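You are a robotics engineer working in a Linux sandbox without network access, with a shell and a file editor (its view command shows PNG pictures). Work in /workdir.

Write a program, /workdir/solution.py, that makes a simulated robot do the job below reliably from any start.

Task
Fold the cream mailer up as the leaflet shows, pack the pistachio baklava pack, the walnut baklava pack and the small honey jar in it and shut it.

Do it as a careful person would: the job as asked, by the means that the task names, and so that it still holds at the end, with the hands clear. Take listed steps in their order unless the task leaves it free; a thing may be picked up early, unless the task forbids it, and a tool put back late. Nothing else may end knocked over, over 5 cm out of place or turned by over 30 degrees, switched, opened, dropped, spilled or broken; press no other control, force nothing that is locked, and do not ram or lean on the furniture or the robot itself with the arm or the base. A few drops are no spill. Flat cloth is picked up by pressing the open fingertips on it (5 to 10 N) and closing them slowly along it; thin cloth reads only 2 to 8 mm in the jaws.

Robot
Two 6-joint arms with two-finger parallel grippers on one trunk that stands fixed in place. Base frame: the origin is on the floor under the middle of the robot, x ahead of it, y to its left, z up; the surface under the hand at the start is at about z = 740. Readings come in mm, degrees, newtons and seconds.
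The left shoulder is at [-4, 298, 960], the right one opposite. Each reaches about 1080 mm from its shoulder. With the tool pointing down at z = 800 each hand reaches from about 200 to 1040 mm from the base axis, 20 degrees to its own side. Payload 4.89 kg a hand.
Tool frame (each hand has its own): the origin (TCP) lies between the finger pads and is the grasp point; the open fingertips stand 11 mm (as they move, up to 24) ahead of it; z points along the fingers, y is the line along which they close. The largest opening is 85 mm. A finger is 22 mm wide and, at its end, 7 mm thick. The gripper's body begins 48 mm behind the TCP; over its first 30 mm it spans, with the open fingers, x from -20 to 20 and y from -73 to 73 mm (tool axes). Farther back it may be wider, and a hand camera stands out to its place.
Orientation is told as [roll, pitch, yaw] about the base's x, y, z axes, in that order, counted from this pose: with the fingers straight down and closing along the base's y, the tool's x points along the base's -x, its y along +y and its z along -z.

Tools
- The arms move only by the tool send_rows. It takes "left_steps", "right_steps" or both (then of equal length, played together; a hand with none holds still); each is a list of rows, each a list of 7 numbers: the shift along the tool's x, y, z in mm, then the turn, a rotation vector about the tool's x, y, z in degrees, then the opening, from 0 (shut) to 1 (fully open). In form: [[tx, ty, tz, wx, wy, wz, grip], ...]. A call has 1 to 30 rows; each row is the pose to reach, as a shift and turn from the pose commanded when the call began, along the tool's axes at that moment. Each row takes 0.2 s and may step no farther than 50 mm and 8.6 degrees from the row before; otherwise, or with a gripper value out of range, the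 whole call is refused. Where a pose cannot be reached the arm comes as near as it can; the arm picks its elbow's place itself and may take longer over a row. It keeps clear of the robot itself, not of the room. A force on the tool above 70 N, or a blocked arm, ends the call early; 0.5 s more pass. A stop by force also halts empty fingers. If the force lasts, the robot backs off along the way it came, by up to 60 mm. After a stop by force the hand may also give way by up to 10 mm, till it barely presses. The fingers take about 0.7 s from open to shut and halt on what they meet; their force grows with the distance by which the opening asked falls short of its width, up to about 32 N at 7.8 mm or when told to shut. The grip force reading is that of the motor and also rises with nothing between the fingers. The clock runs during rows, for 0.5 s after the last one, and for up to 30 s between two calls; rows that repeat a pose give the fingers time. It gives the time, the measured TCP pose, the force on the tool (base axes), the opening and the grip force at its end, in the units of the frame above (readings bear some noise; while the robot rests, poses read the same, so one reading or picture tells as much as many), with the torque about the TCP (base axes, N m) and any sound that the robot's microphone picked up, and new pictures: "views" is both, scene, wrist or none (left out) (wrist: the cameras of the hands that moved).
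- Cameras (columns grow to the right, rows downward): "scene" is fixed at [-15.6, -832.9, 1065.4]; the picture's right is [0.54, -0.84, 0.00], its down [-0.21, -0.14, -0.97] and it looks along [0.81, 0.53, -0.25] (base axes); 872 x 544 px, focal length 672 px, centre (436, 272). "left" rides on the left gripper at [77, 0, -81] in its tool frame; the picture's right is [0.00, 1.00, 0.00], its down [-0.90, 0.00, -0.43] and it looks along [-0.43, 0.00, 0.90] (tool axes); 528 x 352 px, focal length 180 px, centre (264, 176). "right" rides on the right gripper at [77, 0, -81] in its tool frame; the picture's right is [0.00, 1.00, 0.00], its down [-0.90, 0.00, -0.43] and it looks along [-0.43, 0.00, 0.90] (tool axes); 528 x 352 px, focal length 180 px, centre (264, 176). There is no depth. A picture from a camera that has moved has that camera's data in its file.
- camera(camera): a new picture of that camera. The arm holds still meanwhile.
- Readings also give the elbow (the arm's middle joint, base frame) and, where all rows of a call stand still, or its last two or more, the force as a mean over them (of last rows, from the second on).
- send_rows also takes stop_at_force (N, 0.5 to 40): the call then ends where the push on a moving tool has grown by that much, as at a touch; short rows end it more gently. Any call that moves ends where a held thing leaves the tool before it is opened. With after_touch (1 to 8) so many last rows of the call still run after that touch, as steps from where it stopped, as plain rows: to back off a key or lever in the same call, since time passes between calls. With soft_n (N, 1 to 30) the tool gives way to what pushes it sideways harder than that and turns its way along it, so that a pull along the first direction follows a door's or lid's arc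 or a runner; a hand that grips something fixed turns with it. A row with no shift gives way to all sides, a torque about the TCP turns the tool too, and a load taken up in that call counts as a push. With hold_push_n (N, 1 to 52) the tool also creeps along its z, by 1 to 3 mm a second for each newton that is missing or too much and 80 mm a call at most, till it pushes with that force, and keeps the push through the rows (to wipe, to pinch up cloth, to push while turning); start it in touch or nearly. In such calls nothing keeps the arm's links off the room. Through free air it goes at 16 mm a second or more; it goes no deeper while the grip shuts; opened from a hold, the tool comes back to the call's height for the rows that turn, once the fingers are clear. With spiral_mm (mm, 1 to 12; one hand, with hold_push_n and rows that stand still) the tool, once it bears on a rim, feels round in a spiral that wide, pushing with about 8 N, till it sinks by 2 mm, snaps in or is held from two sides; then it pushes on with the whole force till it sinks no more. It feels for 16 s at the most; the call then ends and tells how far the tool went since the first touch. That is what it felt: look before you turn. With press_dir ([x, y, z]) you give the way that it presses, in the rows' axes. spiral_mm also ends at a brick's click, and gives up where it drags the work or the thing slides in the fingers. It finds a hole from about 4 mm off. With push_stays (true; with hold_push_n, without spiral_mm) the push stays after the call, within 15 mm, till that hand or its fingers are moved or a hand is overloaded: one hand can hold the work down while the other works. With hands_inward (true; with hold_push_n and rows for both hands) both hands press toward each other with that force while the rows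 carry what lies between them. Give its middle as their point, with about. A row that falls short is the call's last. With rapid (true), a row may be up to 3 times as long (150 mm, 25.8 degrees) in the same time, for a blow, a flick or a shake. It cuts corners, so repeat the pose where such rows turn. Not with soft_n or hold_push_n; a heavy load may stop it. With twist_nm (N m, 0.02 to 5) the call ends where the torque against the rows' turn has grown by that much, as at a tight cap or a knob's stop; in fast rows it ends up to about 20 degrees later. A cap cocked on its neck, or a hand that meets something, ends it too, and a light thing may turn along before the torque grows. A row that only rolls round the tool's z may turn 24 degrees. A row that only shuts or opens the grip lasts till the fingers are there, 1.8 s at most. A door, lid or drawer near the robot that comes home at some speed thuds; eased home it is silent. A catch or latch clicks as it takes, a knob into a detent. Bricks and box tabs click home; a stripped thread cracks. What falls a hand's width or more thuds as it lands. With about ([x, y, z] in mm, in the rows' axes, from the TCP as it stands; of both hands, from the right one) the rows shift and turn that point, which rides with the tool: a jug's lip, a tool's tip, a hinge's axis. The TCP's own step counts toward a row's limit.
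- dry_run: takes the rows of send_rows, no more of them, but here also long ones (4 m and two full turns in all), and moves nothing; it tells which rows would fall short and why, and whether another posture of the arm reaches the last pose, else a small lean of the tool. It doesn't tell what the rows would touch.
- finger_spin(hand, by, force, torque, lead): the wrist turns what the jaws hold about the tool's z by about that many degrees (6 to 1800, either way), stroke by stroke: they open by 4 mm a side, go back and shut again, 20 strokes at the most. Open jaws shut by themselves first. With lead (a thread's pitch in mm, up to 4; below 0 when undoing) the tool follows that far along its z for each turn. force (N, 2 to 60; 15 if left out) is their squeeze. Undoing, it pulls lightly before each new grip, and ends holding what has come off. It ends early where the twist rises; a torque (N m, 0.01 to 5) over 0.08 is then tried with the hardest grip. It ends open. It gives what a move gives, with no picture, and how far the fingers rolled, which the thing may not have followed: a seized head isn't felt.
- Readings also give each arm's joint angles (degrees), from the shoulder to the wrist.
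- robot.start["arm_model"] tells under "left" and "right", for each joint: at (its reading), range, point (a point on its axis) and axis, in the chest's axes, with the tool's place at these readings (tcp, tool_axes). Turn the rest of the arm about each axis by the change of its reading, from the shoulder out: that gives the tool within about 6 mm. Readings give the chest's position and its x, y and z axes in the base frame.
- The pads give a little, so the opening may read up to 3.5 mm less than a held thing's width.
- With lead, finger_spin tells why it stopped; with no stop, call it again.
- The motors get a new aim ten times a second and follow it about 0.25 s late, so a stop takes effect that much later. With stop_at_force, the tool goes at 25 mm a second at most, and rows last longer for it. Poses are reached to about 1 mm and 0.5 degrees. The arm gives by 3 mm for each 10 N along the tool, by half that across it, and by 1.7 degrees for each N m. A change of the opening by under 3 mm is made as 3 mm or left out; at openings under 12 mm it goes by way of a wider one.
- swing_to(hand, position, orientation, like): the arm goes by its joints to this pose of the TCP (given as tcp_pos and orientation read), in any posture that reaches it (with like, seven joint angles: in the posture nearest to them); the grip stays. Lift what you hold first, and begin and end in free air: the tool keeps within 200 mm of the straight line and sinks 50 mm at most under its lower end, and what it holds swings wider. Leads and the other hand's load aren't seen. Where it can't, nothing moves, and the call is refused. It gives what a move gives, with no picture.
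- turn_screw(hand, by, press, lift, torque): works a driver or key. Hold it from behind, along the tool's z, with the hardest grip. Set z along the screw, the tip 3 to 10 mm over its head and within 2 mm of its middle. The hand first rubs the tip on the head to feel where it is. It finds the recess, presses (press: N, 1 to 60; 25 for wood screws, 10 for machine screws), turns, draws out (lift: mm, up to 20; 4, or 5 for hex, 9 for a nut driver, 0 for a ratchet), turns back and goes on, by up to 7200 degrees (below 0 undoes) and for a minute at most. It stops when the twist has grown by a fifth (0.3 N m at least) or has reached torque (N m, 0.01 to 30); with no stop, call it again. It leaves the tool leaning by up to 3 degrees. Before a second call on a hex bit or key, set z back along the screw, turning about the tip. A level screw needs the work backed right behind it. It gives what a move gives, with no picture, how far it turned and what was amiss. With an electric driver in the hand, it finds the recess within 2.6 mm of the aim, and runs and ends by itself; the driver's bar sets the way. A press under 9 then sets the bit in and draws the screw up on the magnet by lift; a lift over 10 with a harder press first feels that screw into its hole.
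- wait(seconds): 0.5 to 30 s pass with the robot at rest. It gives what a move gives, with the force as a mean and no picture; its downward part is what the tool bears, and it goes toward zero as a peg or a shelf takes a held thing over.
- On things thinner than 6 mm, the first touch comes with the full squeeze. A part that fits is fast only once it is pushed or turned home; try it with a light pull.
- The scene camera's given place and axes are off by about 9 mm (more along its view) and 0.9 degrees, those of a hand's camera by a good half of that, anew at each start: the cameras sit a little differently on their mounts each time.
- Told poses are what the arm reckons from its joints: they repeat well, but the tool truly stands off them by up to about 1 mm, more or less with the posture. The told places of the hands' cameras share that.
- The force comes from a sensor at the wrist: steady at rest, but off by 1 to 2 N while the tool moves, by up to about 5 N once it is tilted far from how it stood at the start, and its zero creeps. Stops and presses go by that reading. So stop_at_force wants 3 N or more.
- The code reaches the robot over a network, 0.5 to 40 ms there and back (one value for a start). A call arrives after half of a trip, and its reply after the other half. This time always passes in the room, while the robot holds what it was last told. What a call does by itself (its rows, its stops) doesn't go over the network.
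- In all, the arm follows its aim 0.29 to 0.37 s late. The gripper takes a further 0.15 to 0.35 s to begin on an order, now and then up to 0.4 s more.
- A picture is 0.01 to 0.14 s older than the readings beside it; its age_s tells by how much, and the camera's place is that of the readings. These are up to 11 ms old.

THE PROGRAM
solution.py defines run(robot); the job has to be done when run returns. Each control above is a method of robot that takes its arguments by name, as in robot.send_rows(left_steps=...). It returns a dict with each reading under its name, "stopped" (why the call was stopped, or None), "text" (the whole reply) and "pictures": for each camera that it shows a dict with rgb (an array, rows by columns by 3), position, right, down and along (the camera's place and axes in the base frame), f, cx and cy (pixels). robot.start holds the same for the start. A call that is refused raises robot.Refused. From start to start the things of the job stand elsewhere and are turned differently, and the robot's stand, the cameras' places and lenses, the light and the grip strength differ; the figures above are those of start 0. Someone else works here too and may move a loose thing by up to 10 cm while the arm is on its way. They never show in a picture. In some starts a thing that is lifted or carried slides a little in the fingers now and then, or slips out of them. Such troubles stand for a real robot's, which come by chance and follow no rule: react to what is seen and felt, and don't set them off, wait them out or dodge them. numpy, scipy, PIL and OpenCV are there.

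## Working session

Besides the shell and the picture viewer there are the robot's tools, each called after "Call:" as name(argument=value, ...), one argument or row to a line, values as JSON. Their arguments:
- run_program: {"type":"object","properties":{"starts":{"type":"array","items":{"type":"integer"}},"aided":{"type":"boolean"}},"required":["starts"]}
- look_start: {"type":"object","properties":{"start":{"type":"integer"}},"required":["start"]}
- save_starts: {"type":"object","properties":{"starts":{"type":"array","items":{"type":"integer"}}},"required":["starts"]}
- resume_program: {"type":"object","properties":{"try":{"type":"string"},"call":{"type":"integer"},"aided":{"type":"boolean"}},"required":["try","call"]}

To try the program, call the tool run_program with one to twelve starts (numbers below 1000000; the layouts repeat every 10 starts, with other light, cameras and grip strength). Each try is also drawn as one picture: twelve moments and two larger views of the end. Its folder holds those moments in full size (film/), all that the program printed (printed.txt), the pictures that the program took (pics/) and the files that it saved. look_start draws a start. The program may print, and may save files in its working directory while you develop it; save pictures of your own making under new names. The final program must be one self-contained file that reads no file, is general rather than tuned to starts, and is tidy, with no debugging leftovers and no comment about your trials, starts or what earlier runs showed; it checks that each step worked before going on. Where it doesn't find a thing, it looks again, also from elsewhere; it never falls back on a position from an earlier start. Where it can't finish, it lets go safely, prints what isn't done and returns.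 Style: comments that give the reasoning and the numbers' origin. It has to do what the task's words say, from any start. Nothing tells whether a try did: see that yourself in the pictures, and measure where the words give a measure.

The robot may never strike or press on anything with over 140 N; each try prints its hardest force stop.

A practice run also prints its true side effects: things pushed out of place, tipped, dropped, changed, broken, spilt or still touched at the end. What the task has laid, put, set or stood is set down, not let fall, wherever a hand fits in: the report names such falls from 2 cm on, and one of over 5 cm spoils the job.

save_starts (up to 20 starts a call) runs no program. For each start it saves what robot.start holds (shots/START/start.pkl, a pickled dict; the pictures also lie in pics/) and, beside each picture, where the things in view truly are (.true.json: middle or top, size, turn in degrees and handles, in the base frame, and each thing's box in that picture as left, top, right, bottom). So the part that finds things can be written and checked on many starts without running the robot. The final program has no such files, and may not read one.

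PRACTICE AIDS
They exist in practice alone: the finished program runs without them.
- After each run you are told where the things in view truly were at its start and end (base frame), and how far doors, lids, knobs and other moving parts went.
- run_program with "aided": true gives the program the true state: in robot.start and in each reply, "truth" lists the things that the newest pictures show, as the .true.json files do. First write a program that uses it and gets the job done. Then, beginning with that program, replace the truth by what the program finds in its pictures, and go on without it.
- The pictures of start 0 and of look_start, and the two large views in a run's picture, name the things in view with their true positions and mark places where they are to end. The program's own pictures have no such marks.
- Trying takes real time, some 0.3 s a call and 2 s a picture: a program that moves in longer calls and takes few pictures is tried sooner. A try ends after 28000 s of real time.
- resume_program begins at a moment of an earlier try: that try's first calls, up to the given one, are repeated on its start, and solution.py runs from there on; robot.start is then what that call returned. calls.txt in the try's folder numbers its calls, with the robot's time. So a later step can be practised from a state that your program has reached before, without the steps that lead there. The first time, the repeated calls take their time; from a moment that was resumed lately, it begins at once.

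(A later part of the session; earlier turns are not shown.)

```bash
cd /workdir; cat src/60_job.py
```

```text
# ---------------------------------------------------------------- the job

IN_THE_WAY = -np.inf        # the readiness of a thing that the card or a hand would sweep away


class Job(Carrier):
    """The leaflet's steps, the packing and the shutting."""

    def __init__(self, robot):
        super().__init__(robot)
        self.side = 1           # the side from which the back wall is raised; the other hand faces the front
        self.holder = None      # the side whose hand is pinning the card down
        self.folding_place = self.packing_place = None
        self.swept = None       # points of the table that the work will pass over
        self.contents = {}      # name: pose in the box

    def work(self, side, poses, gap=0, stride=12.0, **options):
        """Lead a hand through right-hand poses in the box frame, mirrored to its `side`."""
        return self.arms.move(HAND_OF[side], [(*self.in_base(side, *p[:2]), p[2] if len(p) > 2 else gap)
                                              for p in poses], stride, **options)

    def approach(self, side, pose, offset, gap=0):
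        """Travel to a stand-off `offset` (box frame) from a pose."""
        self.travel(HAND_OF[side], *self.in_base(side, pose[0] + offset, pose[1]), gap)

    def leave(self, side, offset):
        self.arms.shift(HAND_OF[side], turn(Z, self.box[2]) @ (np.array(offset) * [side, 1, 1]))

    def edge_y(self, x=0.0):
        """Where the table's edge passes under the box frame's line at x."""
        a, b = relative(self.box, on_table(self.edge, [[0, 0, 0], [100, 0, 0]]))
        return a[1] + (x - a[0]) * (b[1] - a[1]) / (b[0] - a[0])

    # ------------------------------------------------------------ to the table's edge

    def choose_place(self, places, poses, start, angles):
        """The (place, side) that leaves the arms most reach and the things most room.

        `places` are (pose, cost), `poses` gives the hands' poses there for a side. Also gives the
        points low over the table that the card and the hands will sweep.
        """
        things = cKDTree(np.vstack([thing_points(*item) for item in self.things.items()])[:, :2])
        card, options = card_points(angles), []
        card = card[card[:, 2] < 50][::3]
        for (place, cost), side in product(places, poses):
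            grips = [(HAND_OF[s], self.in_base(s, *pose[:2], place)) for s, pose in poses[side]]
            spare = min(spare_reach(hand, *pose) for hand, pose in grips)
            if spare > -20:
                hands = np.vstack([hand_points(*pose, 0) for _, pose in grips])
                sliding = [on_table(p, card) for p in glide(start, place, 8)[1:]]
                swept = np.vstack([hands[hands[:, 2] < TABLE + 50], *sliding])[:, :2]
                room = min(things.query(swept, distance_upper_bound=40)[0].min(), 40)
                # Reach counts most, since things that are in the way can be moved.
                merit = min(spare, 30) + 0.15 * min(spare, 70) + 0.6 * min(room, 25) - cost
                options.append((merit, place, side, swept))
        if not options:
            raise Trouble('the arms reach no place to work at')
        print('place', max(options, key=first)[:3])      # dev
        return max(options, key=first)[1:]

    def choose_places(self):
        """Where to fold (at the table's edge) and where to pack and shut (wholly on the table)."""
        def by_edge(x, y, yaw=0):
            return np.r_[on_table(self.edge, [x, y, 0])[:2], self.edge[2] + yaw]

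        here = relative(self.edge, on_table(self.box, np.zeros(3)))[0]
        places = [(by_edge(here + x, -EDGE_Y), 0.01 * abs(x)) for x in range(-200, 201, 10)]
        poses = {side: folding_poses(side) for side in HAND_OF}
        self.folding_place, self.side, swept = self.choose_place(places, poses, self.box, {})
        here = relative(self.edge, on_table(self.folding_place, np.zeros(3)))[0]
        places = [(by_edge(here + x, inside + abs(turn(Z, yaw)[1]) @ [OUTER_X, WALL_Y, 0], yaw),
                   0.03 * abs(x) + 0.1 * abs(yaw) - 0.25 * inside)
                  for x, inside, yaw in product(range(-60, 61, 20), (20, 45), range(-50, 51, 5))]
        poses = {self.side: packing_poses(self.side)}
        self.packing_place, _, more = self.choose_place(places, poses, self.folding_place, UPRIGHT)
        self.swept = cKDTree(np.vstack([swept, more]))

    def readiness(self, name, pose):
        """The least margin for leaving a thing at a pose until it is packed."""
        box = self.packing_place
        room = self.swept.query(thing_points(name, pose)[:, :2])[0].min()
        if room < 12:
            return IN_THE_WAY
        # It is carried round the lid's wing, and there it should not come near the table's edge.
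        by_wing = on_table(box, [np.copysign(170, relative(box, on_table(pose, np.zeros(3)))[0]), -20, 0])
        return min(relative(self.edge, by_wing)[1] - 25,
                   best_way(self.ways_on_table(name, pose, on_table(box, card_points(UPRIGHT))),
                            self.ways_in_box(name, box, self.side))[0])

    def ready_place(self, name):
        """Ways to put a thing on a free spot beside the work, from where it can be packed.

        Failing that, ways to put it where the other hand can take it over, or None.
        """
        spots = [on_table(self.folding_place, [x, y, 0]) for x in range(-600, 601, 20) for y in range(20, 281, 20)]
        others = cKDTree(self.standing(without=name)[:, :2])
        radius = np.linalg.norm(THINGS[name][0][:, :2], axis=1).max()
        patch = np.vstack([np.c_[CIRCLE * r, np.zeros(len(CIRCLE))] for r in np.arange(10, radius + 40, 12)])
        spots = [p for p in spots if self.swept.query(p[:2])[0] > radius + 25 and others.query(p[:2])[0] > radius + 35
                 and relative(self.edge, p)[1] > radius + 20 and self.bare(p + patch)]

        def merit(spot):        # hands reach best between 450 and 750 mm from their shoulders
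            off = min(abs(norm((spot - SHOULDER[hand])[:2]) - 600) for hand in HANDS)
            return -max(off, 150) - 0.3 * norm(spot[:2] - self.packing_place[:2])

        def margins(ways):
            return {hand: max(ways[hand, tilt][0] for tilt in TILTS) for hand in HANDS}

        now, handover = margins(self.ways_on_table(name, self.things[name])), None
        able = [hand for hand in HANDS if now[hand] >= min(15, max(now.values()))]
        for spot, hand in product(sorted(spots, key=merit, reverse=True), able):
            pose = np.r_[spot[:2], np.degrees(np.arctan2(*(spot - SHOULDER[hand])[1::-1]))]
            goal = self.ways_on_table(name, pose)
            if margins(goal)[hand] > 25 and self.readiness(name, pose) > 25:
                print('  to', pose, relative(self.folding_place, on_table(pose, 0 * Z)))     # dev
                return goal
            if handover is None and len(able) == 1 and min(margins(goal).values()) > 15:
                handover = goal
        return handover

    def put_things_ready(self):
        """While the card still lies flat, move what is in its way or would be cut off by the upright lid."""
        for name in list(THINGS) * 4:
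            print('ready?', name, self.readiness(name, self.things[name]))      # dev
            goal = None if self.readiness(name, self.things[name]) > 12 else self.ready_place(name)
            if goal is not None:
                hand, place = self.pick_up(name, goal)
                self.set_down(hand, name, *place)
                self.find(name, [self.arms.view(hand)])
        for name, pose in self.things.items():
            if self.readiness(name, pose) == IN_THE_WAY:
                raise Trouble(f'there is no place to put the {name} ready')

    def slide_blank(self, target):
        """Slide and turn the flat blank under both fingertips, watching it follow."""
        arms, hand = self.arms, self.near_hand(target)
        side = 1 if hand == 'right' else -1
        self.park(OTHER[hand])
        # On the narrow side panels the table resists a turn less than the fingers' span can
        # give. Both fingertips must bear, so the hand leans only about their line.
        R = axes_from(leaning(Y, 8), -Y)
        pose = fingertip_on(np.array([TOP_X + 3, 12, CARD + 1]), -Z, R, 85), R
        self.approach(side, pose, 30 * Z, 85)
        self.work(side, [pose], 85, 15)
        arms.press(hand, 12)
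        for _ in range(7):
            change = apart(self.box, target)
            if norm(change[:2]) < 1.5 and abs(change[2]) < 0.6:
                break
            tcp, R = arms.aim[hand]
            grasp = relative(self.box, tcp)
            ahead = change * [1.2, 1.2, 1]      # the card slips and lags by about a quarter
            # The card only turns along while it slides, so a short way is made longer by small loops.
            direct = norm(on_table(self.box + ahead, grasp) - tcp)
            loops = int(np.clip(np.ceil((8 * abs(change[2]) - direct) / 44), 0, 3))
            way = [(on_table(self.box + u * ahead, grasp + 7 * (Y - turn(Z, 360 * loops * u) @ Y)),
                    turn(Z, u * ahead[2]) @ R) for u in np.linspace(0, 1, max(8 * loops, 4) + 1)[1:]]
            arms.move(hand, way, 8, rest=2, hold_push_n=12, press_dir=(R.T @ -Z).tolist(), push_stays=True)
            view = arms.view(hand)
            if self.angles:
                self.box, _, _, agreed = fit_mailer(view, self.box + 0.75 * ahead, self.angles, self.spreads(), 9, [0])
            else:
                guesses = [swung(self.box + share * ahead, arms.aim[hand][0], angle)
                           for share, angle in product((0.6, 0.75, 0.9), (0, 5, -5, 10, -10))]
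                self.box, agreed = max((fit_blank(view, guess) for guess in guesses), key=last)
            print('  slide', ahead, 'left', apart(self.box, target), 'agreed %.2f' % agreed, arms.force(hand), np.array(arms.readings[hand + '_moment']) @ turn(Z, self.box[2]) * 10)     # dev
            if agreed < 0.1:
                break
        arms.shift(hand, 40 * Z)
        if self.angles:
            self.see_box(side)
        else:
            self.see_blank(hand)

    def bring_to_edge(self, nearer=4, farther=4):
        """Flat card gives a finger no hold, so its front is slid out over the table's edge."""
        for _ in range(7):
            off = [self.edge_y(x) - EDGE_Y for x in (-150, 150)]
            print('edge', np.array(off))     # dev
            if -nearer < min(off) and max(off) < farther and norm((self.box - self.folding_place)[:2]) < 25:
                return
            self.slide_blank(self.folding_place)
        raise Trouble("the mailer is not at the table's edge")

    # ------------------------------------------------------------ steps 2 to 5: the walls

    def hold(self, side, pose, newtons):
        """Bear on the card with shut fingers; tells whether they got there without meeting anything."""
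        self.approach(side, pose, -120 * pose[1][:, 2])
        self.work(side, [(pose[0] + Z, pose[1])], stride=5, stop_at_force=8)
        self.holder = side
        arrived = norm(self.arms.pose(HAND_OF[side])[0] - self.in_base(side, *pose)[0]) < 8
        if arrived:
            self.arms.press(HAND_OF[side], newtons)
        return arrived

    def release(self):
        """Take the holding hand's load off straight up, so as not to drag the card, then back out."""
        if self.holder is not None:
            hand, self.holder = HAND_OF[self.holder], None
            tcp, R = self.arms.aim[hand]
            self.arms.fly(hand, [(tcp + k * Z, R) for k in (3, 6, 10)] + [(tcp + 20 * Z - 110 * R[:, 2], R)], 30)

    def pin_floor(self, side, pose=FLOOR_HOLD):
        """Have one hand press on the floor, as a crease takes ten times the mailer's weight."""
        for _ in range(4):
            hand = HAND_OF[side]
            if (self.holder == side and self.arms.force(hand)[2] > 20
                    and norm(self.arms.pose(hand)[0] - self.in_base(side, *pose)[0]) < 14):
                return
            self.release()
            self.hold(side, pose, 31)       # enough friction against the 5 N or so that bend a wall
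            self.see_box(-side)
        raise Trouble('the mailer cannot be held down')

    def overbend(self, side, keys, name, start, farther=0):
        """Push a wall over and let it come back.

        From 130 degrees on the ears bear on the side panels, which jolts the holding hand
        unless it goes slowly.
        """
        peak = OVERBEND[name] + farther
        self.work(side, [pushing(keys, name, a) for a in np.r_[np.linspace(start, 121, 17), 124:peak:27j]])
        self.arms.wait(10)      # a crease held this long comes back 8 degrees less
        self.note('  peak')
        self.work(side, [pushing(keys, name, a) for a in np.linspace(peak - 7, 68, 12)])

    def raise_back_wall(self):
        """Tip the blank up over the table's edge to get a finger under it, then bend the wall over.

        Tipping lets the blank slide some mm away from that finger, and each costs a degree of bend.
        """
        side, arms = self.side, self.arms
        self.bring_to_edge()
        before, edge, under = self.box, self.edge_y(), pushing(BACK_KEYS, 'back', 42)
        tilts = np.arange(0, max(38 - self.angles.get('back', 0), 1), 4)
        self.approach(side, under, [110, 10, 40])
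        self.approach(-side, see_saw(edge, 0), [0, -10, 25], 85)
        self.work(-side, [see_saw(edge, tilt) for tilt in tilts], 85, 6, rest=1)
        self.work(side, [(under[0] + [70, 10, 5], under[1]), under], rest=1)
        self.work(-side, [see_saw(edge, tilt - 6) for tilt in tilts[::-1]], 85, 6)
        arms.press(HAND_OF[-side], 28)
        self.holder = -side
        self.note('held')
        self.overbend(side, BACK_KEYS, 'back', 46, farther=2 * (len(tilts) > 1))
        self.leave(side, [90, 30, 60])
        self.release()
        self.angles.update({'back': 85, 'lid': -8, 'tuck': 0, ('wing', side): 8, ('wing', -side): 0,
                            ('back ear', 1): -17, ('back ear', -1): -17})
        self.see_box(side, 'back')
        return self.angles['back'] > 81 and norm(apart(before, self.box)[:2]) < 12

    def raise_front_wall(self):
        side = self.side
        self.bring_to_edge(9, 9)
        self.pin_floor(side, FRONT_HOLD)
        under = pushing(FRONT_KEYS, 'front', -20)
        self.approach(-side, under, [0, -35, -5])
        self.work(-side, [under])
        self.overbend(-side, FRONT_KEYS, 'front', -10)
        self.leave(-side, [0, -50, 50])
        self.angles.update({'front': 87, ('front ear', 1): -27, ('front ear', -1): -27})
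        self.see_box(-side, 'front')
        self.release()
        return self.angles['front'] > 83

    def fold_ear(self, side, name):
        """Sweep an ear round with a fingertip; from 165 degrees it comes back to about 92."""
        self.pin_floor(-side)
        entry = round_ear(name, EAR_KEYS[name][0][0])
        self.approach(side, entry, -55 * entry[1][:, 2])
        self.work(side, [round_ear(name, a) for a in np.linspace(EAR_KEYS[name][0][0], 148, 19)])
        self.arms.wait(2)
        tcp, R = round_ear(name, 58)
        self.work(side, [round_ear(name, a) for a in np.linspace(138, 58, 7)] + [(tcp - 100 * R[:, 2], R)], stride=20)
        self.angles[name, side] = 91
        self.see_box(side, (name, side))
        return self.angles[name, side] > 75

    def right_wall(self, side, name):
        """A crease stays wherever it is left within some 15 degrees, so a push sets a wall upright."""
        way = [pushing(WALL_KEYS[name], name, a) for a in (58, 70, 80, 88, 95)]
        away = [90, 30, 60] if name == 'back' else [0, -15, 50]
        self.approach(side, way[0], away)
        self.work(side, way, rest=2)
        self.work(side, way[-2::-1])
        self.leave(side, away)
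        self.angles[name] = 87

    def seat_tabs(self, side):
        """From astride a rolled wall, pinch its layers together and push its tabs into the floor's slots."""
        arms, hand = self.arms, HAND_OF[side]
        self.work(side, SIDE_PINCH, stride=3, rest=4)
        self.note('pinched %.1f' % self.arms.gap(hand))
        # Let go, the tabs may spring back onto the slots' rims. So the pads drag them in, slipping at 28 N.
        arms.press(hand, 30, 11)
        self.note('dragged')
        tcp, R = arms.pose(hand)
        # The top strip is only 7 mm wide, and the pinch tells its place better than a picture does.
        off = np.clip(relative(self.box, tcp)[0] - side * STRIP_X, -4, 4)
        print('  strip off %.1f' % off)     # dev
        self.box = self.box + turn(Z, self.box[2]) @ X * off
        arms.move(hand, [(tcp + 7 * Z, R, ASTRIDE_SIDE[2])], rest=3)        # the arm has given by 9 mm
        self.note('opened')
        tcp, R = self.in_base(side, *OVER_SIDE[:2])
        arms.fly(hand, [(tcp, R)], 20, rest=2)
        self.work(side, [(STRIP_PRESS[0] + 10 * Z, STRIP_PRESS[1]), STRIP_PRESS], stride=20)
        arms.press(hand, 24, 11)        # the tabs click at about 6 N; more sets the wall square
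        self.note('pressed at %s' % relative(true_box() if TRUTH else self.box, arms.pose(hand)[0]))
        self.leave(side, [0, 0, 40])

    def roll_side(self, side):
        """Raise a side wall, roll it over the ears and press it till both its tabs click."""
        self.pin_floor(-side)
        if side == self.side:       # the first side's top strip then keeps both walls upright
            for name in WALL_KEYS:
                if self.angles[name] < 83.5:
                    self.right_wall(side, name)
            self.see_box(side)
            self.pin_floor(-side)
        clicks = self.arms.clicks
        self.approach(side, SIDE_LIFT[0], [-10, -35, 10], 85)
        if self.work(side, SIDE_LIFT + SIDE_OVER + SIDE_DOWN, stride=8, stop_at_force=25)['stopped']:
            raise Trouble('a side wall sticks as it is rolled over')
        self.note('rolled')
        self.seat_tabs(side)
        if self.arms.clicks < clicks + 2:
            self.work(side, [OVER_SIDE], rest=3)
            if self.work(side, [ASTRIDE_SIDE], stop_at_force=8)['stopped']:
                self.work(side, [OVER_SIDE])
            else:
                self.seat_tabs(side)
        chain = [(name, side) for name in ('outer', 'top', 'inner')]
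        self.angles.update(dict.fromkeys(chain + [(name, side) for name in EAR_KEYS], 90))
        if self.arms.clicks >= clicks + 2:
            self.see_box(side)
            return True
        self.angles.update({chain[1]: 40, chain[2]: 62})        # how they spring back if the tabs missed
        self.see_box(side, chain[0])
        outer = self.angles[chain[0]]
        if 20 < outer <= 82:        # the finger's path only suits a side that lies flat
            raise Trouble("a side wall's tabs do not catch")
        self.angles.update(dict.fromkeys(chain, 90 if outer > 82 else 0))
        return outer > 82

    def fold_up(self):
        side = self.side
        insist('the back wall does not stand', self.raise_back_wall)
        self.mark('back')       # dev
        insist('the front wall does not stand', self.raise_front_wall)
        self.mark('front')      # dev
        for s, name in product((-side, side), EAR_KEYS):
            insist(f'a {name} is not folded in', self.fold_ear, s, name)
        self.mark('ears')       # dev
        for s in (side, -side):
            insist('a side wall does not lock', self.roll_side, s)
        self.release()

    # ------------------------------------------------------------ packing

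    def move_box(self):
        """Draw the box by a side wall from the table's edge to where it is packed."""
        hand = HAND_OF[self.side]
        self.park(OTHER[hand])
        self.approach(self.side, WALL_GRIP, 60 * Z, WALL_GRIP[2])
        if not self.work(self.side, [WALL_GRIP], stride=5, stop_at_force=8)['stopped']:
            self.work(self.side, [(*WALL_GRIP[:2], 4)], rest=4)
            if self.arms.grips(hand):
                way = [self.in_base(self.side, *WALL_GRIP[:2], box) for box in glide(self.box, self.packing_place, 10)]
                self.arms.move(hand, way, 8, rest=2)
                self.box = self.packing_place
        self.let_go(hand, WALL_GRIP[2])
        self.see_box(self.side)
        return self.in_place()

    def in_place(self):
        return norm(apart(self.box, self.packing_place) * [1, 1, 3]) < 30

    def see_inside(self, name):
        """A thing's pose in the box frame, mirrored as the hand poses are, or None if it is not in the box."""
        expected = np.r_[on_table(self.box, [self.side * JAR_X, JAR_Y, 0])[:2], 0]
        for skip in range(2):
            view = self.see_box(self.side, eyes=HIGH_EYES[skip:])
            seen = find_thing(view, name, self.edge, expected, CARD)
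            self.inside(name, view, seen)       # dev
            if seen is not None:
                x, y, _ = relative(self.box, on_table(seen[0], np.zeros(3)))
                if abs(x) < WING_X and abs(y) < WALL_Y:
                    return np.array([self.side * x, y, wrap(seen[0][2] - self.box[2] - 90, 180)])
        return None

    def put_in(self, name):
        if not self.in_place():
            insist('the box is not where it can be packed', self.move_box)
        hand, place = self.pick_up(name, self.ways_in_box(name, self.box, self.side))
        self.set_down(hand, name, *place, 80, turn(Z, self.box[2]) @ Y * -25)      # clear of the lid
        lost_at = self.things.pop(name)
        self.park(HAND_OF[-self.side])
        self.contents[name] = self.see_inside(name)
        if self.contents[name] is None:
            self.things[name] = lost_at
            self.find(name)
        return self.contents[name] is not None

    def nudge(self, name):
        """Push a pack aside along the floor; the light box may follow by a few mm."""
        side, (x, _, yaw), goal = self.side, self.contents[name], PACK_PLACES[name][1]
        entry = nudging(x + 7 + 11 * abs(np.tan(np.radians(yaw))))
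        self.approach(side, entry, 65 * Z, entry[2])
        if not self.work(side, [entry], stride=5, stop_at_force=8)['stopped']:
            self.work(side, [nudging(goal)], stride=5, rest=2)
            self.work(side, [nudging(goal + 4)])
        self.leave(side, 70 * Z)
        seen = self.see_inside(name)
        if seen is not None:
            self.contents[name] = seen
        return self.contents[name][0] < goal + 10

    def pack(self, name):
        insist(f'the {name} is not in the box', self.put_in, name)
        if name != JAR:
            insist(f'the {name} leaves no room for the rest', self.nudge, name)

    # ------------------------------------------------------------ steps 6 and 7: wings, tuck and lid

    def together(self, poses, gaps):
        """Lead both hands through mirrored poses, one row each."""
        gaps = np.broadcast_to(gaps, len(poses))
        self.arms.play({hand: [(*self.in_base(side, *pose), gap) for pose, gap in zip(poses, gaps)]
                        for side, hand in HAND_OF.items()})

    def fold_wings(self):
        """The least push slides the box, so the hands grip a wing each and bend them against each other."""
        path = [on_wing(*row) for row in finely(WING_PATH, 5)]
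        tcp, R = astride_wing(5, self.angles['lid'])
        for side in HAND_OF:
            self.approach(side, (tcp, R), -45 * R[:, 2], 50)
        self.together([(tcp - back * R[:, 2], R) for back in (30, 15, 0, 0)], 50)
        self.together([(p, R) for p in np.linspace(tcp, path[0][0], 8)] + path[:1] * 3,
                      np.r_[np.linspace(46, 14, 8), 0, 0, 0])
        self.note('gripped %.1f %.1f' % (self.arms.gap('left'), self.arms.gap('right')))
        if not all(CARD - 1.5 < self.arms.gap(hand) < CARD + 6 for hand in HANDS):
            self.together(path[:1] * 3 + [(path[0][0] - back * R[:, 2], R) for back in (20, 40, 60)], 50)
            self.see_box(self.side, 'lid', ('wing', 1), ('wing', -1))
            return False
        self.together(path[1:] + path[-1:], 0)
        self.note('wings')
        self.angles.update({'lid': 50, ('wing', 1): 88, ('wing', -1): 88})
        return True

    def leave_wing(self, side):
        tcp, R = on_wing(*WING_PATH[-1])
        self.work(side, [(tcp, R)], 32, rest=2)
        self.work(side, [(tcp - 50 * R[:, 2], R), (tcp - 75 * R[:, 2] + 65 * X, R)], 32, 15)

    def lower_lid(self):
        """The lid would spring open, so one hand keeps its wing till the other bears on the lid."""
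        side = self.side
        self.leave_wing(-side)
        self.approach(-side, on_lid(48), [0, 12, 14])
        self.work(-side, [on_lid(48)], rest=1)
        self.leave_wing(side)
        self.work(-side, [on_lid(a) for a in range(52, 89, 4)], rest=1)
        self.angles['lid'] = 88
        if not self.hold(side, LID_HOLD, 7):
            raise Trouble('the lid does not come down')
        self.leave(-side, 25 * Z)
        self.note('lowered')

    def bend_tuck(self):
        side = self.side
        self.approach(-side, TUCK_OVER_WALL[0], 10 * Z)
        self.work(-side, TUCK_OVER_WALL[:16], rest=3)
        self.note('bend')
        self.work(-side, TUCK_OVER_WALL[16:], rest=1)
        self.leave(-side, [0, -45, 10])
        self.leave(side, [0, 25, 35])
        self.holder = None
        self.angles.update({'lid': 69, 'tuck': 25})
        self.see_box(side, 'lid', 'tuck')

    def crease_tuck(self):
        side = self.side
        self.approach(side, BACK_STOP, [10, 25, 25])
        self.work(side, [BACK_STOP], rest=1)
        toggle = tuck_toggle(self.angles)
        self.approach(-side, toggle[0], [0, -10, 0])
        self.work(-side, toggle[:6], stride=5, rest=5)
        self.note('toggle')
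        self.work(-side, toggle[6:], stride=7)
        self.angles.update({'lid': 44, 'tuck': 62})
        self.see_box(-side, 'lid', 'tuck')
        return self.angles['lid'] < 55 and self.angles['tuck'] > 48

    def tuck_in(self):
        """Steer the tuck in behind the front wall and press the lid home."""
        side = self.side
        insist('the tuck is not bent in', self.crease_tuck)
        path = [on_tuck(*row, 25, 28) for row in finely(TUCK_PATH, 6)]
        self.approach(-side, path[0], [0, -5, 5])
        self.work(-side, path, stride=4, rest=1)
        self.note('tucked')
        tcp, R = path[-1]
        self.work(-side, [(tcp - y * Y, R) for y in (5, 10, 15, 25)] + [(tcp - 25 * Y + 50 * Z, R)])
        self.leave(side, [20, 30, 60])
        self.work(-side, [on_lid(58)], stride=20)
        self.work(-side, [on_lid(a) for a in np.linspace(61, 90, 12)], rest=1)
        self.arms.press(HAND_OF[-side], 10, 10)
        self.leave(-side, 60 * Z)
        self.angles.update({'lid': 90, 'tuck': 88})
        self.see_box(side, 'lid', 'tuck')
        # Only a tuck that is inside holds the lid down; by then little of it shows.
        return self.angles['lid'] > 84 and self.angles['tuck'] > 72

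    def shut(self):
        if not self.in_place():
            insist('the box is not where it can be shut', self.move_box)
        insist('the wings cannot be gripped', self.fold_wings)
        self.lower_lid()
        self.bend_tuck()
        self.mark('bent')       # dev
        insist('the lid does not stay shut', self.tuck_in)

    def clear_hand(self, hand):
        """Put back what the hand carries, let go of the card, back out and park."""
        arms = self.arms
        if arms.load[hand] is not None:
            self.set_down(hand, self.carried, *self.origin)
        self.release()
        tcp, R = arms.aim[hand]
        if tcp[2] < TABLE + 200:
            arms.move(hand, [(tcp, R, max(arms.opening[hand], 26))], rest=2)
            arms.move(hand, [(tcp - 80 * R[:, 2], R)], 12, stop_at_force=15)
        self.park(hand)


def insist(failure, step, *arguments):
    """Try a step, which tells whether it worked, up to three times."""
    if not any(step(*arguments) for _ in range(3)):
        raise Trouble(failure)


def glide(start, end, count):
    """Poses on the table along a straight slide."""
    return start + np.outer(np.linspace(0, 1, count), apart(start, end))


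def folding_poses(side):
    """(hand's side, pose) for the most stretched and lowest poses at the table's edge."""
    tcp, R = pushing(BACK_KEYS, 'back', 42)
    poses = [(side, (tcp + [x, x / 7, 0], R)) for x in (0, 35, 70)] + [(side, pushing(BACK_KEYS, 'back', 60))]
    poses += [(-side, see_saw(EDGE_Y, tilt)) for tilt in (0, 36)]
    tcp, R = round_ear('back ear', 58)
    return poses + [(s, pose) for s in (1, -1)
                    for pose in (FLOOR_HOLD, SIDE_LIFT[0], round_ear('back ear', -50), (tcp - 100 * R[:, 2], R))]


def packing_poses(side):
    """The same for packing and shutting."""
    poses = [(side, pose) for pose in (WALL_GRIP, nudging(-52), BACK_STOP)]
    poses += [(-side, pose) for pose in (tuck_toggle({})[5], on_tuck(*TUCK_PATH[1], 25, 28), on_lid(48))]
    return poses + [(s, pose) for s in (1, -1) for pose in (astride_wing(5, -10), on_wing(*WING_PATH[-1]))]
```

```bash
cd /workdir; cat src/55_carry.py src/50_scene.py
```

```text
# ---------------------------------------------------------------- carrying things

# Leaning adds reach. Beyond 35 degrees the hand meets the box's front wall, beyond 45 the table.
TILTS = (0, 10, 20, 28, 35, 45)
STAND_OFF = 100     # from here a thing shows whole between the open fingers


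def best_way(there, back):
    """(margin, hand, hand pose at one place, at the other) for the hand and tilt that suit both best."""
    return max(((min(there[key][0], back[key][0]) - 0.3 * key[1], key[0], there[key][1], back[key][1])
                for key in there if key in back), key=first)


class Carrier(Scene):
    """Picking things up and setting them down."""

    carried = None      # the thing last picked up
    origin = None       # the hand pose at which that was

    def margin(self, hand, pose, obstacles):
        """How well a gripping pose suits the arm, in mm; the fingers' own room counts fivefold."""
        tcp, R = pose
        spin = abs(spin_of(hand, tcp, R))
        margin = min(spare_reach(hand, tcp, R), spare_reach(hand, tcp + 90 * Z, R), 160 - spin, 70)
        if margin > 0 and obstacles is not None:
            room = distance_to_hand(obstacles[hand].data, *pose, 64)
            margin = min(margin, arm_room(hand, pose, obstacles[hand]), 5 * room if room > 1.5 else -10)
        if margin > 0 and self.straying(hand, pose) > 15:       # only if the other hand is much worse off
            margin *= 0.45
        return margin - 0.02 * spin

    def ways(self, name, poses, tilts, level=0.0, obstacles=None):
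        """(hand, tilt): (margin, hand pose), for the best of some poses."""
        return {(hand, tilt): max(((self.margin(hand, grip, obstacles), grip)
                                   for grip in (holding(name, pose, tilt, level) for pose in poses)), key=first)
                for hand in HANDS for tilt in tilts}

    def ways_on_table(self, name, pose, card=None):
        yaws = range(0, 360, 30) if name == JAR else (90, 270)      # a pack fits the jaws only across
        return self.ways(name, [pose + [0, 0, yaw] for yaw in yaws], TILTS, 0, self.surroundings(card, name))

    def ways_in_box(self, name, box, side):
        """Packs go in lengthwise from front to back, leaning away from the lid; the jar is held across."""
        x, y = (JAR_X, JAR_Y) if name == JAR else (PACK_PLACES[name][0], 0)
        yaws, tilts = ((90, 270), TILTS[:2]) if name == JAR else ((0,), TILTS[:-1])
        spot = on_table(box, [side * x, y, 0])[:2]
        return self.ways(name, [np.r_[spot, box[2] + yaw] for yaw in yaws], tilts, CARD)

    def bare(self, points):
        """Whether the survey's pictures show nothing but table at these points."""
        for view in sorted(self.surveyed, key=lambda view: norm(view.eye - points.mean(0))):
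            if view.shows(view.project(points), 2).all():
                return looks_like_table(view, points, self.edge)
        return False

    def draw_aside(self, name, goal):
        """Slide a thing that cannot be gripped to where it can, with the fingertips on its top."""
        pose, height = self.things[name], THINGS[name][0][:, 2].max()
        standing, obstacles = cKDTree(self.standing(without=name)), self.surroundings(without=name)
        shifts = [np.r_[turn(Z, a)[:2, 0] * d, 0] for d in (40, 75, 110, 150, 200) for a in range(0, 360, 30)]

        def free(shift):
            swept = np.vstack([thing_points(name, pose + u * shift) for u in (0.4, 0.7, 1)])
            return standing.query(swept)[0].min() > 10 and relative(self.edge, swept)[:, 1].min() > 10

        def merit(shift):       # no farther than it takes for an easy grip
            return min(best_way(self.ways_on_table(name, pose + shift), goal)[0], 35) - 0.03 * norm(shift)

        margin, shift = max(((merit(shift), shift) for shift in shifts if free(shift)), key=first, default=(-1, None))
        top, options = on_table(pose, height * Z), []
        for hand in HANDS:
            for lean, spin in product((10, 25, 40, 55), (0, 90, -90)):
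                R = with_spin(hand, top, leaning(top - SHOULDER[hand], lean), spin)
                tcp = fingertip_on(top, -Z, R)
                if margin > 0:
                    room = min(self.clearance(hand, (tcp + by, R), 0, obstacles[hand]) for by in (0 * Z, 40 * Z, shift))
                    share = 0.45 if self.straying(hand, (tcp, R)) > 15 else 1
                    options.append((min(room, 20) * share - 0.05 * lean, hand, tcp, R))
        room, hand, tcp, R = max(options, key=first, default=(-1, None, None, None))
        if room < 0:
            raise Trouble(f'the {name} is out of reach')
        print('  draw', name, hand, shift, margin, room)        # dev
        self.park(OTHER[hand])
        self.travel(hand, tcp + 35 * Z, R, 0)
        self.arms.move(hand, [(tcp + 2 * Z, R)], 15)
        self.arms.press(hand, 11)       # the reading of a leaning hand may be 5 N off
        self.arms.move(hand, [(self.arms.aim[hand][0] + shift, R)], 8, 2,
                       hold_push_n=11, press_dir=(R.T @ -Z).tolist())
        self.arms.shift(hand, 40 * Z)
        self.things[name] = pose + shift
        self.find(name)

    def pick_up(self, name, goal):
        """Grip a thing and lift it; gives the hand, and its pose for setting the thing down."""
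        for _ in range(8):
            margin, hand, grip, place = best_way(self.ways_on_table(name, self.things[name]), goal)
            print('  pick', name, hand, margin, grip[1][:, 2])      # dev
            if margin < -4:
                self.draw_aside(name, goal)
            elif self.lift(name, hand, *grip):
                return hand, place
        raise Trouble(f'the {name} cannot be picked up')

    def lift(self, name, hand, tcp, R):
        """One try at a grip; if it fails, the thing's pose is noted anew."""
        arms, before = self.arms, self.things[name]
        self.park(OTHER[hand])
        self.travel(hand, tcp - STAND_OFF * R[:, 2], R, 85)
        seen = find_thing(arms.view(hand), name, self.edge, before)
        if seen is None:
            self.find(name)
            return False
        self.things[name] = pose = seen[0]
        change = np.r_[pose[:2] - before[:2], 0 if name == JAR else wrap(pose[2] - before[2], 180)]
        print('  seen', seen, change)       # dev
        if norm(change) > 10:       # moved meanwhile: the grip has to be chosen anew
            return False
        tcp, R = on_table(before + change, relative(before, tcp)), turn(Z, change[2]) @ R
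        if not (arms.move(hand, [(tcp - 45 * R[:, 2], R, 64)], 25)['stopped']
                or arms.move(hand, [(tcp, R)], 5, stop_at_force=8)['stopped']):
            arms.move(hand, [(tcp, R, WIDTH[name] - 7)], rest=3)        # 7 mm short gives nearly the full grip
            print('  gap', arms.gap(hand), arms.readings[hand + '_finger_force'])       # dev
            if abs(arms.gap(hand) - WIDTH[name]) < 4:       # the pads give by up to 3.5 mm
                arms.load[hand] = (thing_points(name, pose) - tcp) @ R
                arms.move(hand, [(tcp + 8 * Z, R), (tcp + 40 * Z, R)], 12, rest=2)
                if arms.grips(hand):
                    self.carried, self.origin = name, (tcp, R)
                    del self.things[name]
                    return True
        self.let_go(hand, 64)
        self.find(name)
        return False

    def let_go(self, hand, gap, aside=0 * Y):
        tcp, R = self.arms.aim[hand]
        self.arms.load[hand] = None
        self.arms.move(hand, [(tcp, R, gap)], rest=2)
        self.arms.fly(hand, [(tcp + 75 * Z, R), (tcp + 75 * Z + aside, R)], 20)

    def set_down(self, hand, name, tcp, R, over=40, aside=0 * Y):
        """Carry a thing over its place and lower it till it stands; tells if it got there.

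        The hand comes and goes `over` mm higher, by way of a spot `aside` from there. Where the
        thing is let go, or lost on the way, is noted as its pose.
        """
        arms = self.arms
        self.travel(hand, tcp + over * Z + aside, R, arms.opening[hand])
        self.held(hand, name, tcp, R)       # dev
        if arms.grips(hand):
            arms.move(hand, [(tcp + over * Z, R), (tcp + 12 * Z, R)], 5, stop_at_force=6)
        if arms.grips(hand) and arms.pose(hand)[0][2] < tcp[2] + 18:
            arms.move(hand, [(tcp - 4 * Z, R)], 3, stop_at_force=4)
        print('  down', arms.pose(hand)[0] - tcp, arms.force(hand))     # dev
        if arms.grips(hand) and arms.pose(hand)[0][2] > tcp[2] + 18:      # something is in the way
            arms.move(hand, [(tcp + over * Z, R), (tcp + over * Z + aside, R)], 12)
            if norm(tcp - self.origin[0]) < 1:
                raise Trouble(f'the {name} finds no place to stand')
            self.set_down(hand, name, *self.origin)
            return False
        held = arms.grips(hand)
        self.things[name] = np.r_[arms.pose(hand)[0][:2], 0]
        self.let_go(hand, WIDTH[name] + 7, aside)
        return held


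# ---------------------------------------------------------------- knowing the scene, getting about

def panel_points(corners):
    low, high = corners.min(0), corners.max(0)
    grid = np.stack(np.meshgrid(*(np.arange(a + 5, b, 10) for a, b in zip(low, high))), -1).reshape(-1, 2)
    points = np.vstack([corners, along_outline(corners, 6)[0], grid[depth_in(corners, grid) > 3]])
    return np.c_[points, np.full(len(points), CARD / 2)]


PANEL_POINTS = {name: panel_points(panel[3]) for name, panel in PANELS.items()}


def card_points(angles):
    frames = placed(angles)
    return np.vstack([points @ frames[name][0].T + frames[name][1] for name, points in PANEL_POINTS.items()])


def thing_points(name, pose):
    shape = THINGS[name][0]
    rim = along_outline(convex(shape[:, :2]), 8)[0]
    return on_table(pose, prism(np.vstack([rim, rim / 2]), shape[:, 2].max()))


def robot_points(hand, pose, gap):
    """Points on a hand and on the skin of its wrist and forearm."""
    ball = np.vstack([np.eye(3), -np.eye(3), BOX_CORNERS / np.sqrt(3)])
    skin = arm_points(hand, *pose)[2:, None] + (ARM_RADIUS - 10) * ball
    return np.vstack([hand_points(*pose, gap), skin.reshape(-1, 3)])


def arm_room(hand, pose, obstacles):
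    return min(obstacles.query(arm_points(hand, *pose), distance_upper_bound=200)[0].min(), 200) - ARM_RADIUS


# (up, back toward the shoulder), shortest first; the upright lid is 230 mm high.
DETOURS = ((0, 0), (50, 0), (30, 60), (110, 30), (60, 140), (190, 70), (150, 200), (280, 130))
LIFTS = (0, 20, 42, 55, 75, 100, 140, 190, 240)       # for a load; 42 takes it over a wall

# Camera places in the box frame, from which the floor, the walls and the lid all show.
EYES = np.array([(140, -195, 225), (90, -170, 300), (180, -170, 230), (60, -240, 240)], float)
HIGH_EYES = np.array([(25, -115, 300), (50, -140, 330), (90, -170, 300)], float)     # to see what is in it


def looking(hand, target, distance, tilt, spin):
    """Hand pose that has a point in the part of the picture that the fingers leave free."""
    toward = unit([-0.27, 0, 1])
    while True:
        tcp = target + 250 * Z
        for _ in range(3):
            R = with_spin(hand, tcp, leaning(target - SHOULDER[hand], tilt), spin)
            tcp = target - R @ (CAMERA_MOUNT + distance * toward)
        if stretch(hand, tcp, R) < FULL_STRETCH - 30 or tilt > 55:
            return tcp, R
        tilt += 4


class Scene:
    """What is known of the table, the mailer and the things, and how the hands get about in it."""

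    def __init__(self, robot):
        self.arms = Arms(robot)
        self.box = None         # the mailer's pose
        self.angles = {}        # its creases; none listed lie flat
        self.edge = None        # a pose on the table's edge
        self.things = {}        # name: pose, while it stands on the table
        self.surveyed = []      # views of the table before anything was moved
        self.home = dict(self.arms.aim)

    def in_base(self, side, tcp, R, box=None):
        """Base-frame pose of a right-hand pose in the box frame, mirrored to `side`."""
        box = self.box if box is None else box
        tcp, R = mirrored(side, tcp, R)
        return on_table(box, tcp), turn(Z, box[2]) @ R

    def standing(self, card=None, without=None):
        """Points on the things and on the mailer (or on `card` in its stead)."""
        if card is None:
            card = [] if self.box is None else on_table(self.box, card_points(self.angles))
        return np.vstack([np.reshape(card, (-1, 3))] + [thing_points(name, pose) for name, pose in self.things.items()
                                                        if name != without])

    def straying(self, hand, pose, anywhere=False):
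        """How far the forearm swings out beyond where it began.

        As a rule that only counts where furniture may stand: beside the table and off the robot's base.
        """
        start, now = (arm_points(hand, *p)[9:] - SHOULDER[hand] for p in (self.home[hand], pose))
        outward = unit(np.cross(Z, start[0])) * np.sign(SHOULDER[hand][1])
        counts = np.linalg.norm(now[:, :2], axis=1) > 250
        if self.edge is not None:
            counts &= relative(self.edge, now + SHOULDER[hand])[:, 1] < 0
        return (now[counts | anywhere] @ outward).max(initial=0)

    def clearance(self, hand, pose, gap, obstacles):
        """Room round the hand, its load and its arm at a pose; below 0 where the arm cannot reach it."""
        points, rooms = hand_points(*pose, gap), [arm_room(hand, pose, obstacles)]
        if self.arms.load[hand] is not None:
            load = pose[0] + self.arms.load[hand] @ pose[1].T
            points = np.vstack([points, load])
            rooms.append(obstacles.query(load)[0].min() + 8)        # a load may pass closer than a hand
        over = points[:, 2] - TABLE
        if self.edge is not None:
            over = np.maximum(over, -relative(self.edge, points)[:, 1])
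        return min(*rooms, distance_to_hand(obstacles.data, *pose, gap), over.min(), 4 * spare_reach(hand, *pose))

    def obstacles(self, hand):
        """What a hand has to keep clear of now."""
        other = OTHER[hand]
        arm = robot_points(other, self.arms.pose(other), self.arms.opening[other])
        return cKDTree(np.vstack([self.standing(), arm]))

    def free_way(self, hand, tcp, R, gap):
        """Corners of the shortest of some detours to a pose that keeps the hand clear."""
        arms, obstacles = self.arms, self.obstacles(hand)
        start, end = arms.aim[hand], (tcp, R)
        gaps = {arms.opening[hand], gap}
        allowed = max(self.straying(hand, pose, anywhere=True) for pose in (start, end)) + 32

        def room(pose):
            return min(allowed - self.straying(hand, pose), *(self.clearance(hand, pose, g, obstacles) for g in gaps))

        def eased(pose, up, back):
            homeward = unit((SHOULDER[hand] - pose[0]) * [1, 1, 0])
            return pose[0] + up * Z + back * homeward, pose[1]

        ends = [(pose[0], room(pose) - 2) for pose in (start, end)]

        def wanted(pose):       # either end may be tight, but the way has to widen from there
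            return min(25, *(tight + 0.2 * norm(pose[0] - place) for place, tight in ends))

        low = arms.load[hand] is not None and self.low_way(hand, end, lambda pose: room(pose) - wanted(pose))
        if low:
            return low
        options = []
        for (at_start, at_end), (up, back) in product(product((1, 0), repeat=2), DETOURS):
            corners = [eased(start, up, back * at_start), eased(end, up, back * at_end), end] if up else [end]
            poses = [p for a, b in zip([start] + corners, corners) for p in blend(hand, a, b, 18)]
            rooms = np.array([room(pose) for pose in poses])
            if rooms.min() >= min(2, *map(last, ends)):
                options.append(((rooms - [wanted(pose) for pose in poses]).min(), corners))
                if options[-1][0] >= 0:
                    break
        if not options:
            raise Trouble(f'the {hand} hand finds no free way')
        return [(*corner, gap) for corner in max(options, key=first)[1]]

    def low_way(self, hand, end, slack):
        """Poses that keep a load low and well inside the table's edge, so that a slip does no harm.

        Each of some routes is raised just where `slack` is wanting; the least risky one is taken.
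        """
        start, load = self.arms.aim[hand], self.arms.load[hand]
        rise = max(end[0][2] - start[0][2], 0)
        foot = end[0] - rise * Z, end[1]
        line = foot[0] - start[0]
        across = np.cross(Z, line) / max(norm(line), 1)
        routes = [[start, foot]] + [[start, (start[0] + share * line + bow * across, end[1]), foot]
                                    for share, bow in product((0.35, 0.7), (0, 60, -60, 130, -130, 220, -220))]
        options = []
        for corners in routes:
            poses = [p for a, b in zip(corners, corners[1:]) for p in blend(hand, a, b, 25)]
            lifts = []
            for tcp, R in poses[:-1]:
                lifts.append(next((up for up in LIFTS if slack((tcp + up * Z, R)) >= 0), None))
                if lifts[-1] is None:
                    break
            else:
                run = np.cumsum([norm(a[0] - b[0]) for a, b in zip([start] + poses, poses)])
                lifts = (np.r_[lifts, rise] - abs(run[:, None] - run)).max(1)      # ramps of 45 degrees
                poses = [(tcp + up * Z, R) for (tcp, R), up in zip(poses, lifts)]
                places = np.array([relative(self.edge, tcp + R @ load.mean(0)) for tcp, R in poses])
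                # What falls may tumble about as far as it fell.
                risk = (places[:, 2] / 60) ** 2 + (np.maximum(places[:, 2] - places[:, 1], 0) / 30) ** 2
                options.append((risk.sum(), poses + [end]))
        return next((poses for _, poses in sorted(options, key=first) if min(map(slack, poses)) > -3), None)

    def travel(self, hand, tcp, R, gap):
        """Take a hand to a pose, or as far as it gets before it loses its load."""
        for _ in range(3):
            self.arms.fly(hand, self.free_way(hand, tcp, R, gap), rest=2)
            if norm(self.arms.pose(hand)[0] - tcp) < 3 or self.arms.has_lost(hand):
                return
        raise Trouble(f'the {hand} hand does not get where it should')

    def parking(self, hand):
        """A pose out of the other hand's way: high up and drawn back from the box toward the shoulder."""
        work = self.home[hand][0] if self.box is None else self.box
        toward = np.r_[work[:2] - SHOULDER[hand][:2], 0]
        tcp = SHOULDER[hand] + np.clip(norm(toward) - 250, 350, 440) * unit(toward) + 70 * Z
        return tcp, with_spin(hand, tcp, leaning(toward, 10), 0)

    def park(self, hand):
        self.travel(hand, *self.parking(hand), 85)

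    def surroundings(self, card=None, without=None):
        """For each hand, what it has to keep clear of once the other one is parked."""
        standing = self.standing(card, without)
        return {OTHER[hand]: cKDTree(np.vstack([standing, robot_points(hand, self.parking(hand), 85)]))
                for hand in HANDS}

    def look_at(self, spot, distance):
        """A view of a spot from the nearer hand, unless only the other one gets there without straying."""
        obstacles, options = self.surroundings(), []
        for hand, more, spin in product(HANDS, (0, 80), (0, 60, -60)):
            pose = looking(hand, spot, distance + more, 15, spin)
            if self.clearance(hand, pose, 85, obstacles[hand]) > 30:
                options.append(((self.straying(hand, pose) > 15, hand != self.near_hand(spot), more), hand, pose))
        if not options:
            return []
        _, hand, pose = min(options, key=first)
        self.park(OTHER[hand])
        self.arms.fly(hand, self.free_way(hand, *pose, 85), rest=2)
        return [self.arms.view(hand)]

    def spreads(self, doubted=()):
        """The creases that are free to move, and by how much they may fall short of what is noted."""
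        rolled = [s for s in HAND_OF if self.angles.get(('inner', s), 0) > 70]
        locked = [(name, s) for s in rolled for name in ('outer', 'top', 'inner', 'front ear', 'back ear')]
        locked += ['back', 'front'] if len(rolled) == 2 else []
        return {name: max(angle + 10, 30) if name in doubted else 8 for name, angle in self.angles.items()
                if name in doubted or name not in locked}

    def see_box(self, side, *doubted, eyes=EYES):
        """Look at the partly folded mailer from a front corner; note its pose and its folds."""
        hand = HAND_OF[side]
        for eye in eyes:
            R = axes_from([20, 10, 35] - eye, -Z) @ turn(Y, 18)
            pose = self.in_base(side, eye - R @ CAMERA_MOUNT, R)
            if self.clearance(hand, pose, 85, self.obstacles(hand)) < 15 or abs(spin_of(hand, *pose)) > 170:
                continue
            self.travel(hand, *pose, 85)
            view = self.arms.view(hand)
            fit = fit_mailer(view, self.box, self.angles, self.spreads(doubted))
            self.keep(hand, view, fit, doubted)     # dev
            if fit.match > 1.7 * BY_CHANCE:
                self.box, self.angles = fit.pose, dict(fit.angles)
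                return view
        raise Trouble('the mailer is lost from sight')

    def near_hand(self, point):
        return min(HANDS, key=lambda hand: norm(point[:2] - SHOULDER[hand][:2]))

    # ------------------------------------------------------------ the first survey

    def spot_blank(self):
        """A rough pose of the flat blank: from the pictures at hand, else by looking about."""
        pictures = self.arms.robot.start['pictures']
        found = [search_blank(self.arms.view(camera, pictures[camera]))
                 for camera in (*HANDS, 'scene') if camera in pictures]
        spots = [np.array([x, y, TABLE]) for x in (700, 900) for y in (0, -350, 350)]
        while True:
            for pose, _ in found:
                # Clutter matches up to 0.47, so it takes one good view or two that agree.
                if sum(match for other, match in found if norm(apart(pose, other) * [1, 1, 6]) < 90) > 0.55:
                    return pose
            if not spots:
                raise Trouble('the flat mailer is not to be seen')
            found += map(search_blank, self.look_at(spots.pop(0), 430))

    def see_blank(self, hand, distance=380, spin=0):
        """Look at the flat blank and note its pose; gives the view."""
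        # A camera that is not yet trued up may be 15 mm off, so that less of the rim agrees.
        enough = 0.4 if self.arms.fix[hand].any() else 0.15
        for attempt in range(4):
            middle = on_table(self.box, 60 * Y)
            self.travel(hand, *looking(hand, middle, distance + 25 * attempt, 0, spin - 30 * attempt), 85)
            view = self.arms.view(hand)
            fit = fit_blank(view, self.box)
            if fit[1] < 0.6:
                fit = max(fit, fit_blank(view, search_blank(view)[0]), key=last)
            if fit[1] > enough:
                self.box = fit[0]
                return view
        raise Trouble('the flat mailer is lost from sight')

    def survey(self):
        """Find the blank, true both hand cameras up on it, then find the edge and the things."""
        self.box = self.spot_blank()
        near = self.near_hand(self.box)
        seen = self.surveyed
        for hand in (OTHER[near], near):
            self.park(OTHER[hand])
            for _ in range(3):      # views that disagree mean that the blank was moved meanwhile
                views, poses = [], []
                for distance, spin in ((340, -65), (400, 0), (340, 65)):
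                    views.append(self.see_blank(hand, distance, spin))
                    poses.append(self.box)
                fix, pose, misfit = calibrate(views, poses)
                if misfit < 0.45:       # pixels; a blank that lies still fits to about 0.2
                    break
            else:
                raise Trouble(f'the {hand} camera gives no steady view of the mailer')
            self.arms.fix[hand], self.box = fix, pose
            seen += views
        self.edge = find_table_edge(seen, self.box)
        if self.edge is None:
            raise Trouble("the table's edge is not to be seen")
        for name in THINGS:
            self.find(name, seen)

    def find(self, name, views=()):
        """Note a thing's pose: from the given views, else by looking along the table."""
        here = relative(self.edge, on_table(self.box, np.zeros(3)))[0]
        likely = 1 if name == JAR else -1
        spots = [on_table(self.edge, [here + side * x, y, 0])
                 for x, y in ((300, 150), (330, 330), (480, 150)) for side in (likely, -likely)]
        expected = self.things.pop(name, None)
        if expected is not None:
            spots.insert(0, on_table(expected, np.zeros(3)))
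        while True:
            fits = [f for f in (find_thing(view, name, self.edge, expected) for view in views) if f]
            if fits:
                self.things[name] = max(fits, key=last)[0]
                return self.things[name]
            if not spots:
                raise Trouble(f'the {name} is not to be seen')
            views = self.look_at(spots.pop(0), 330)
```

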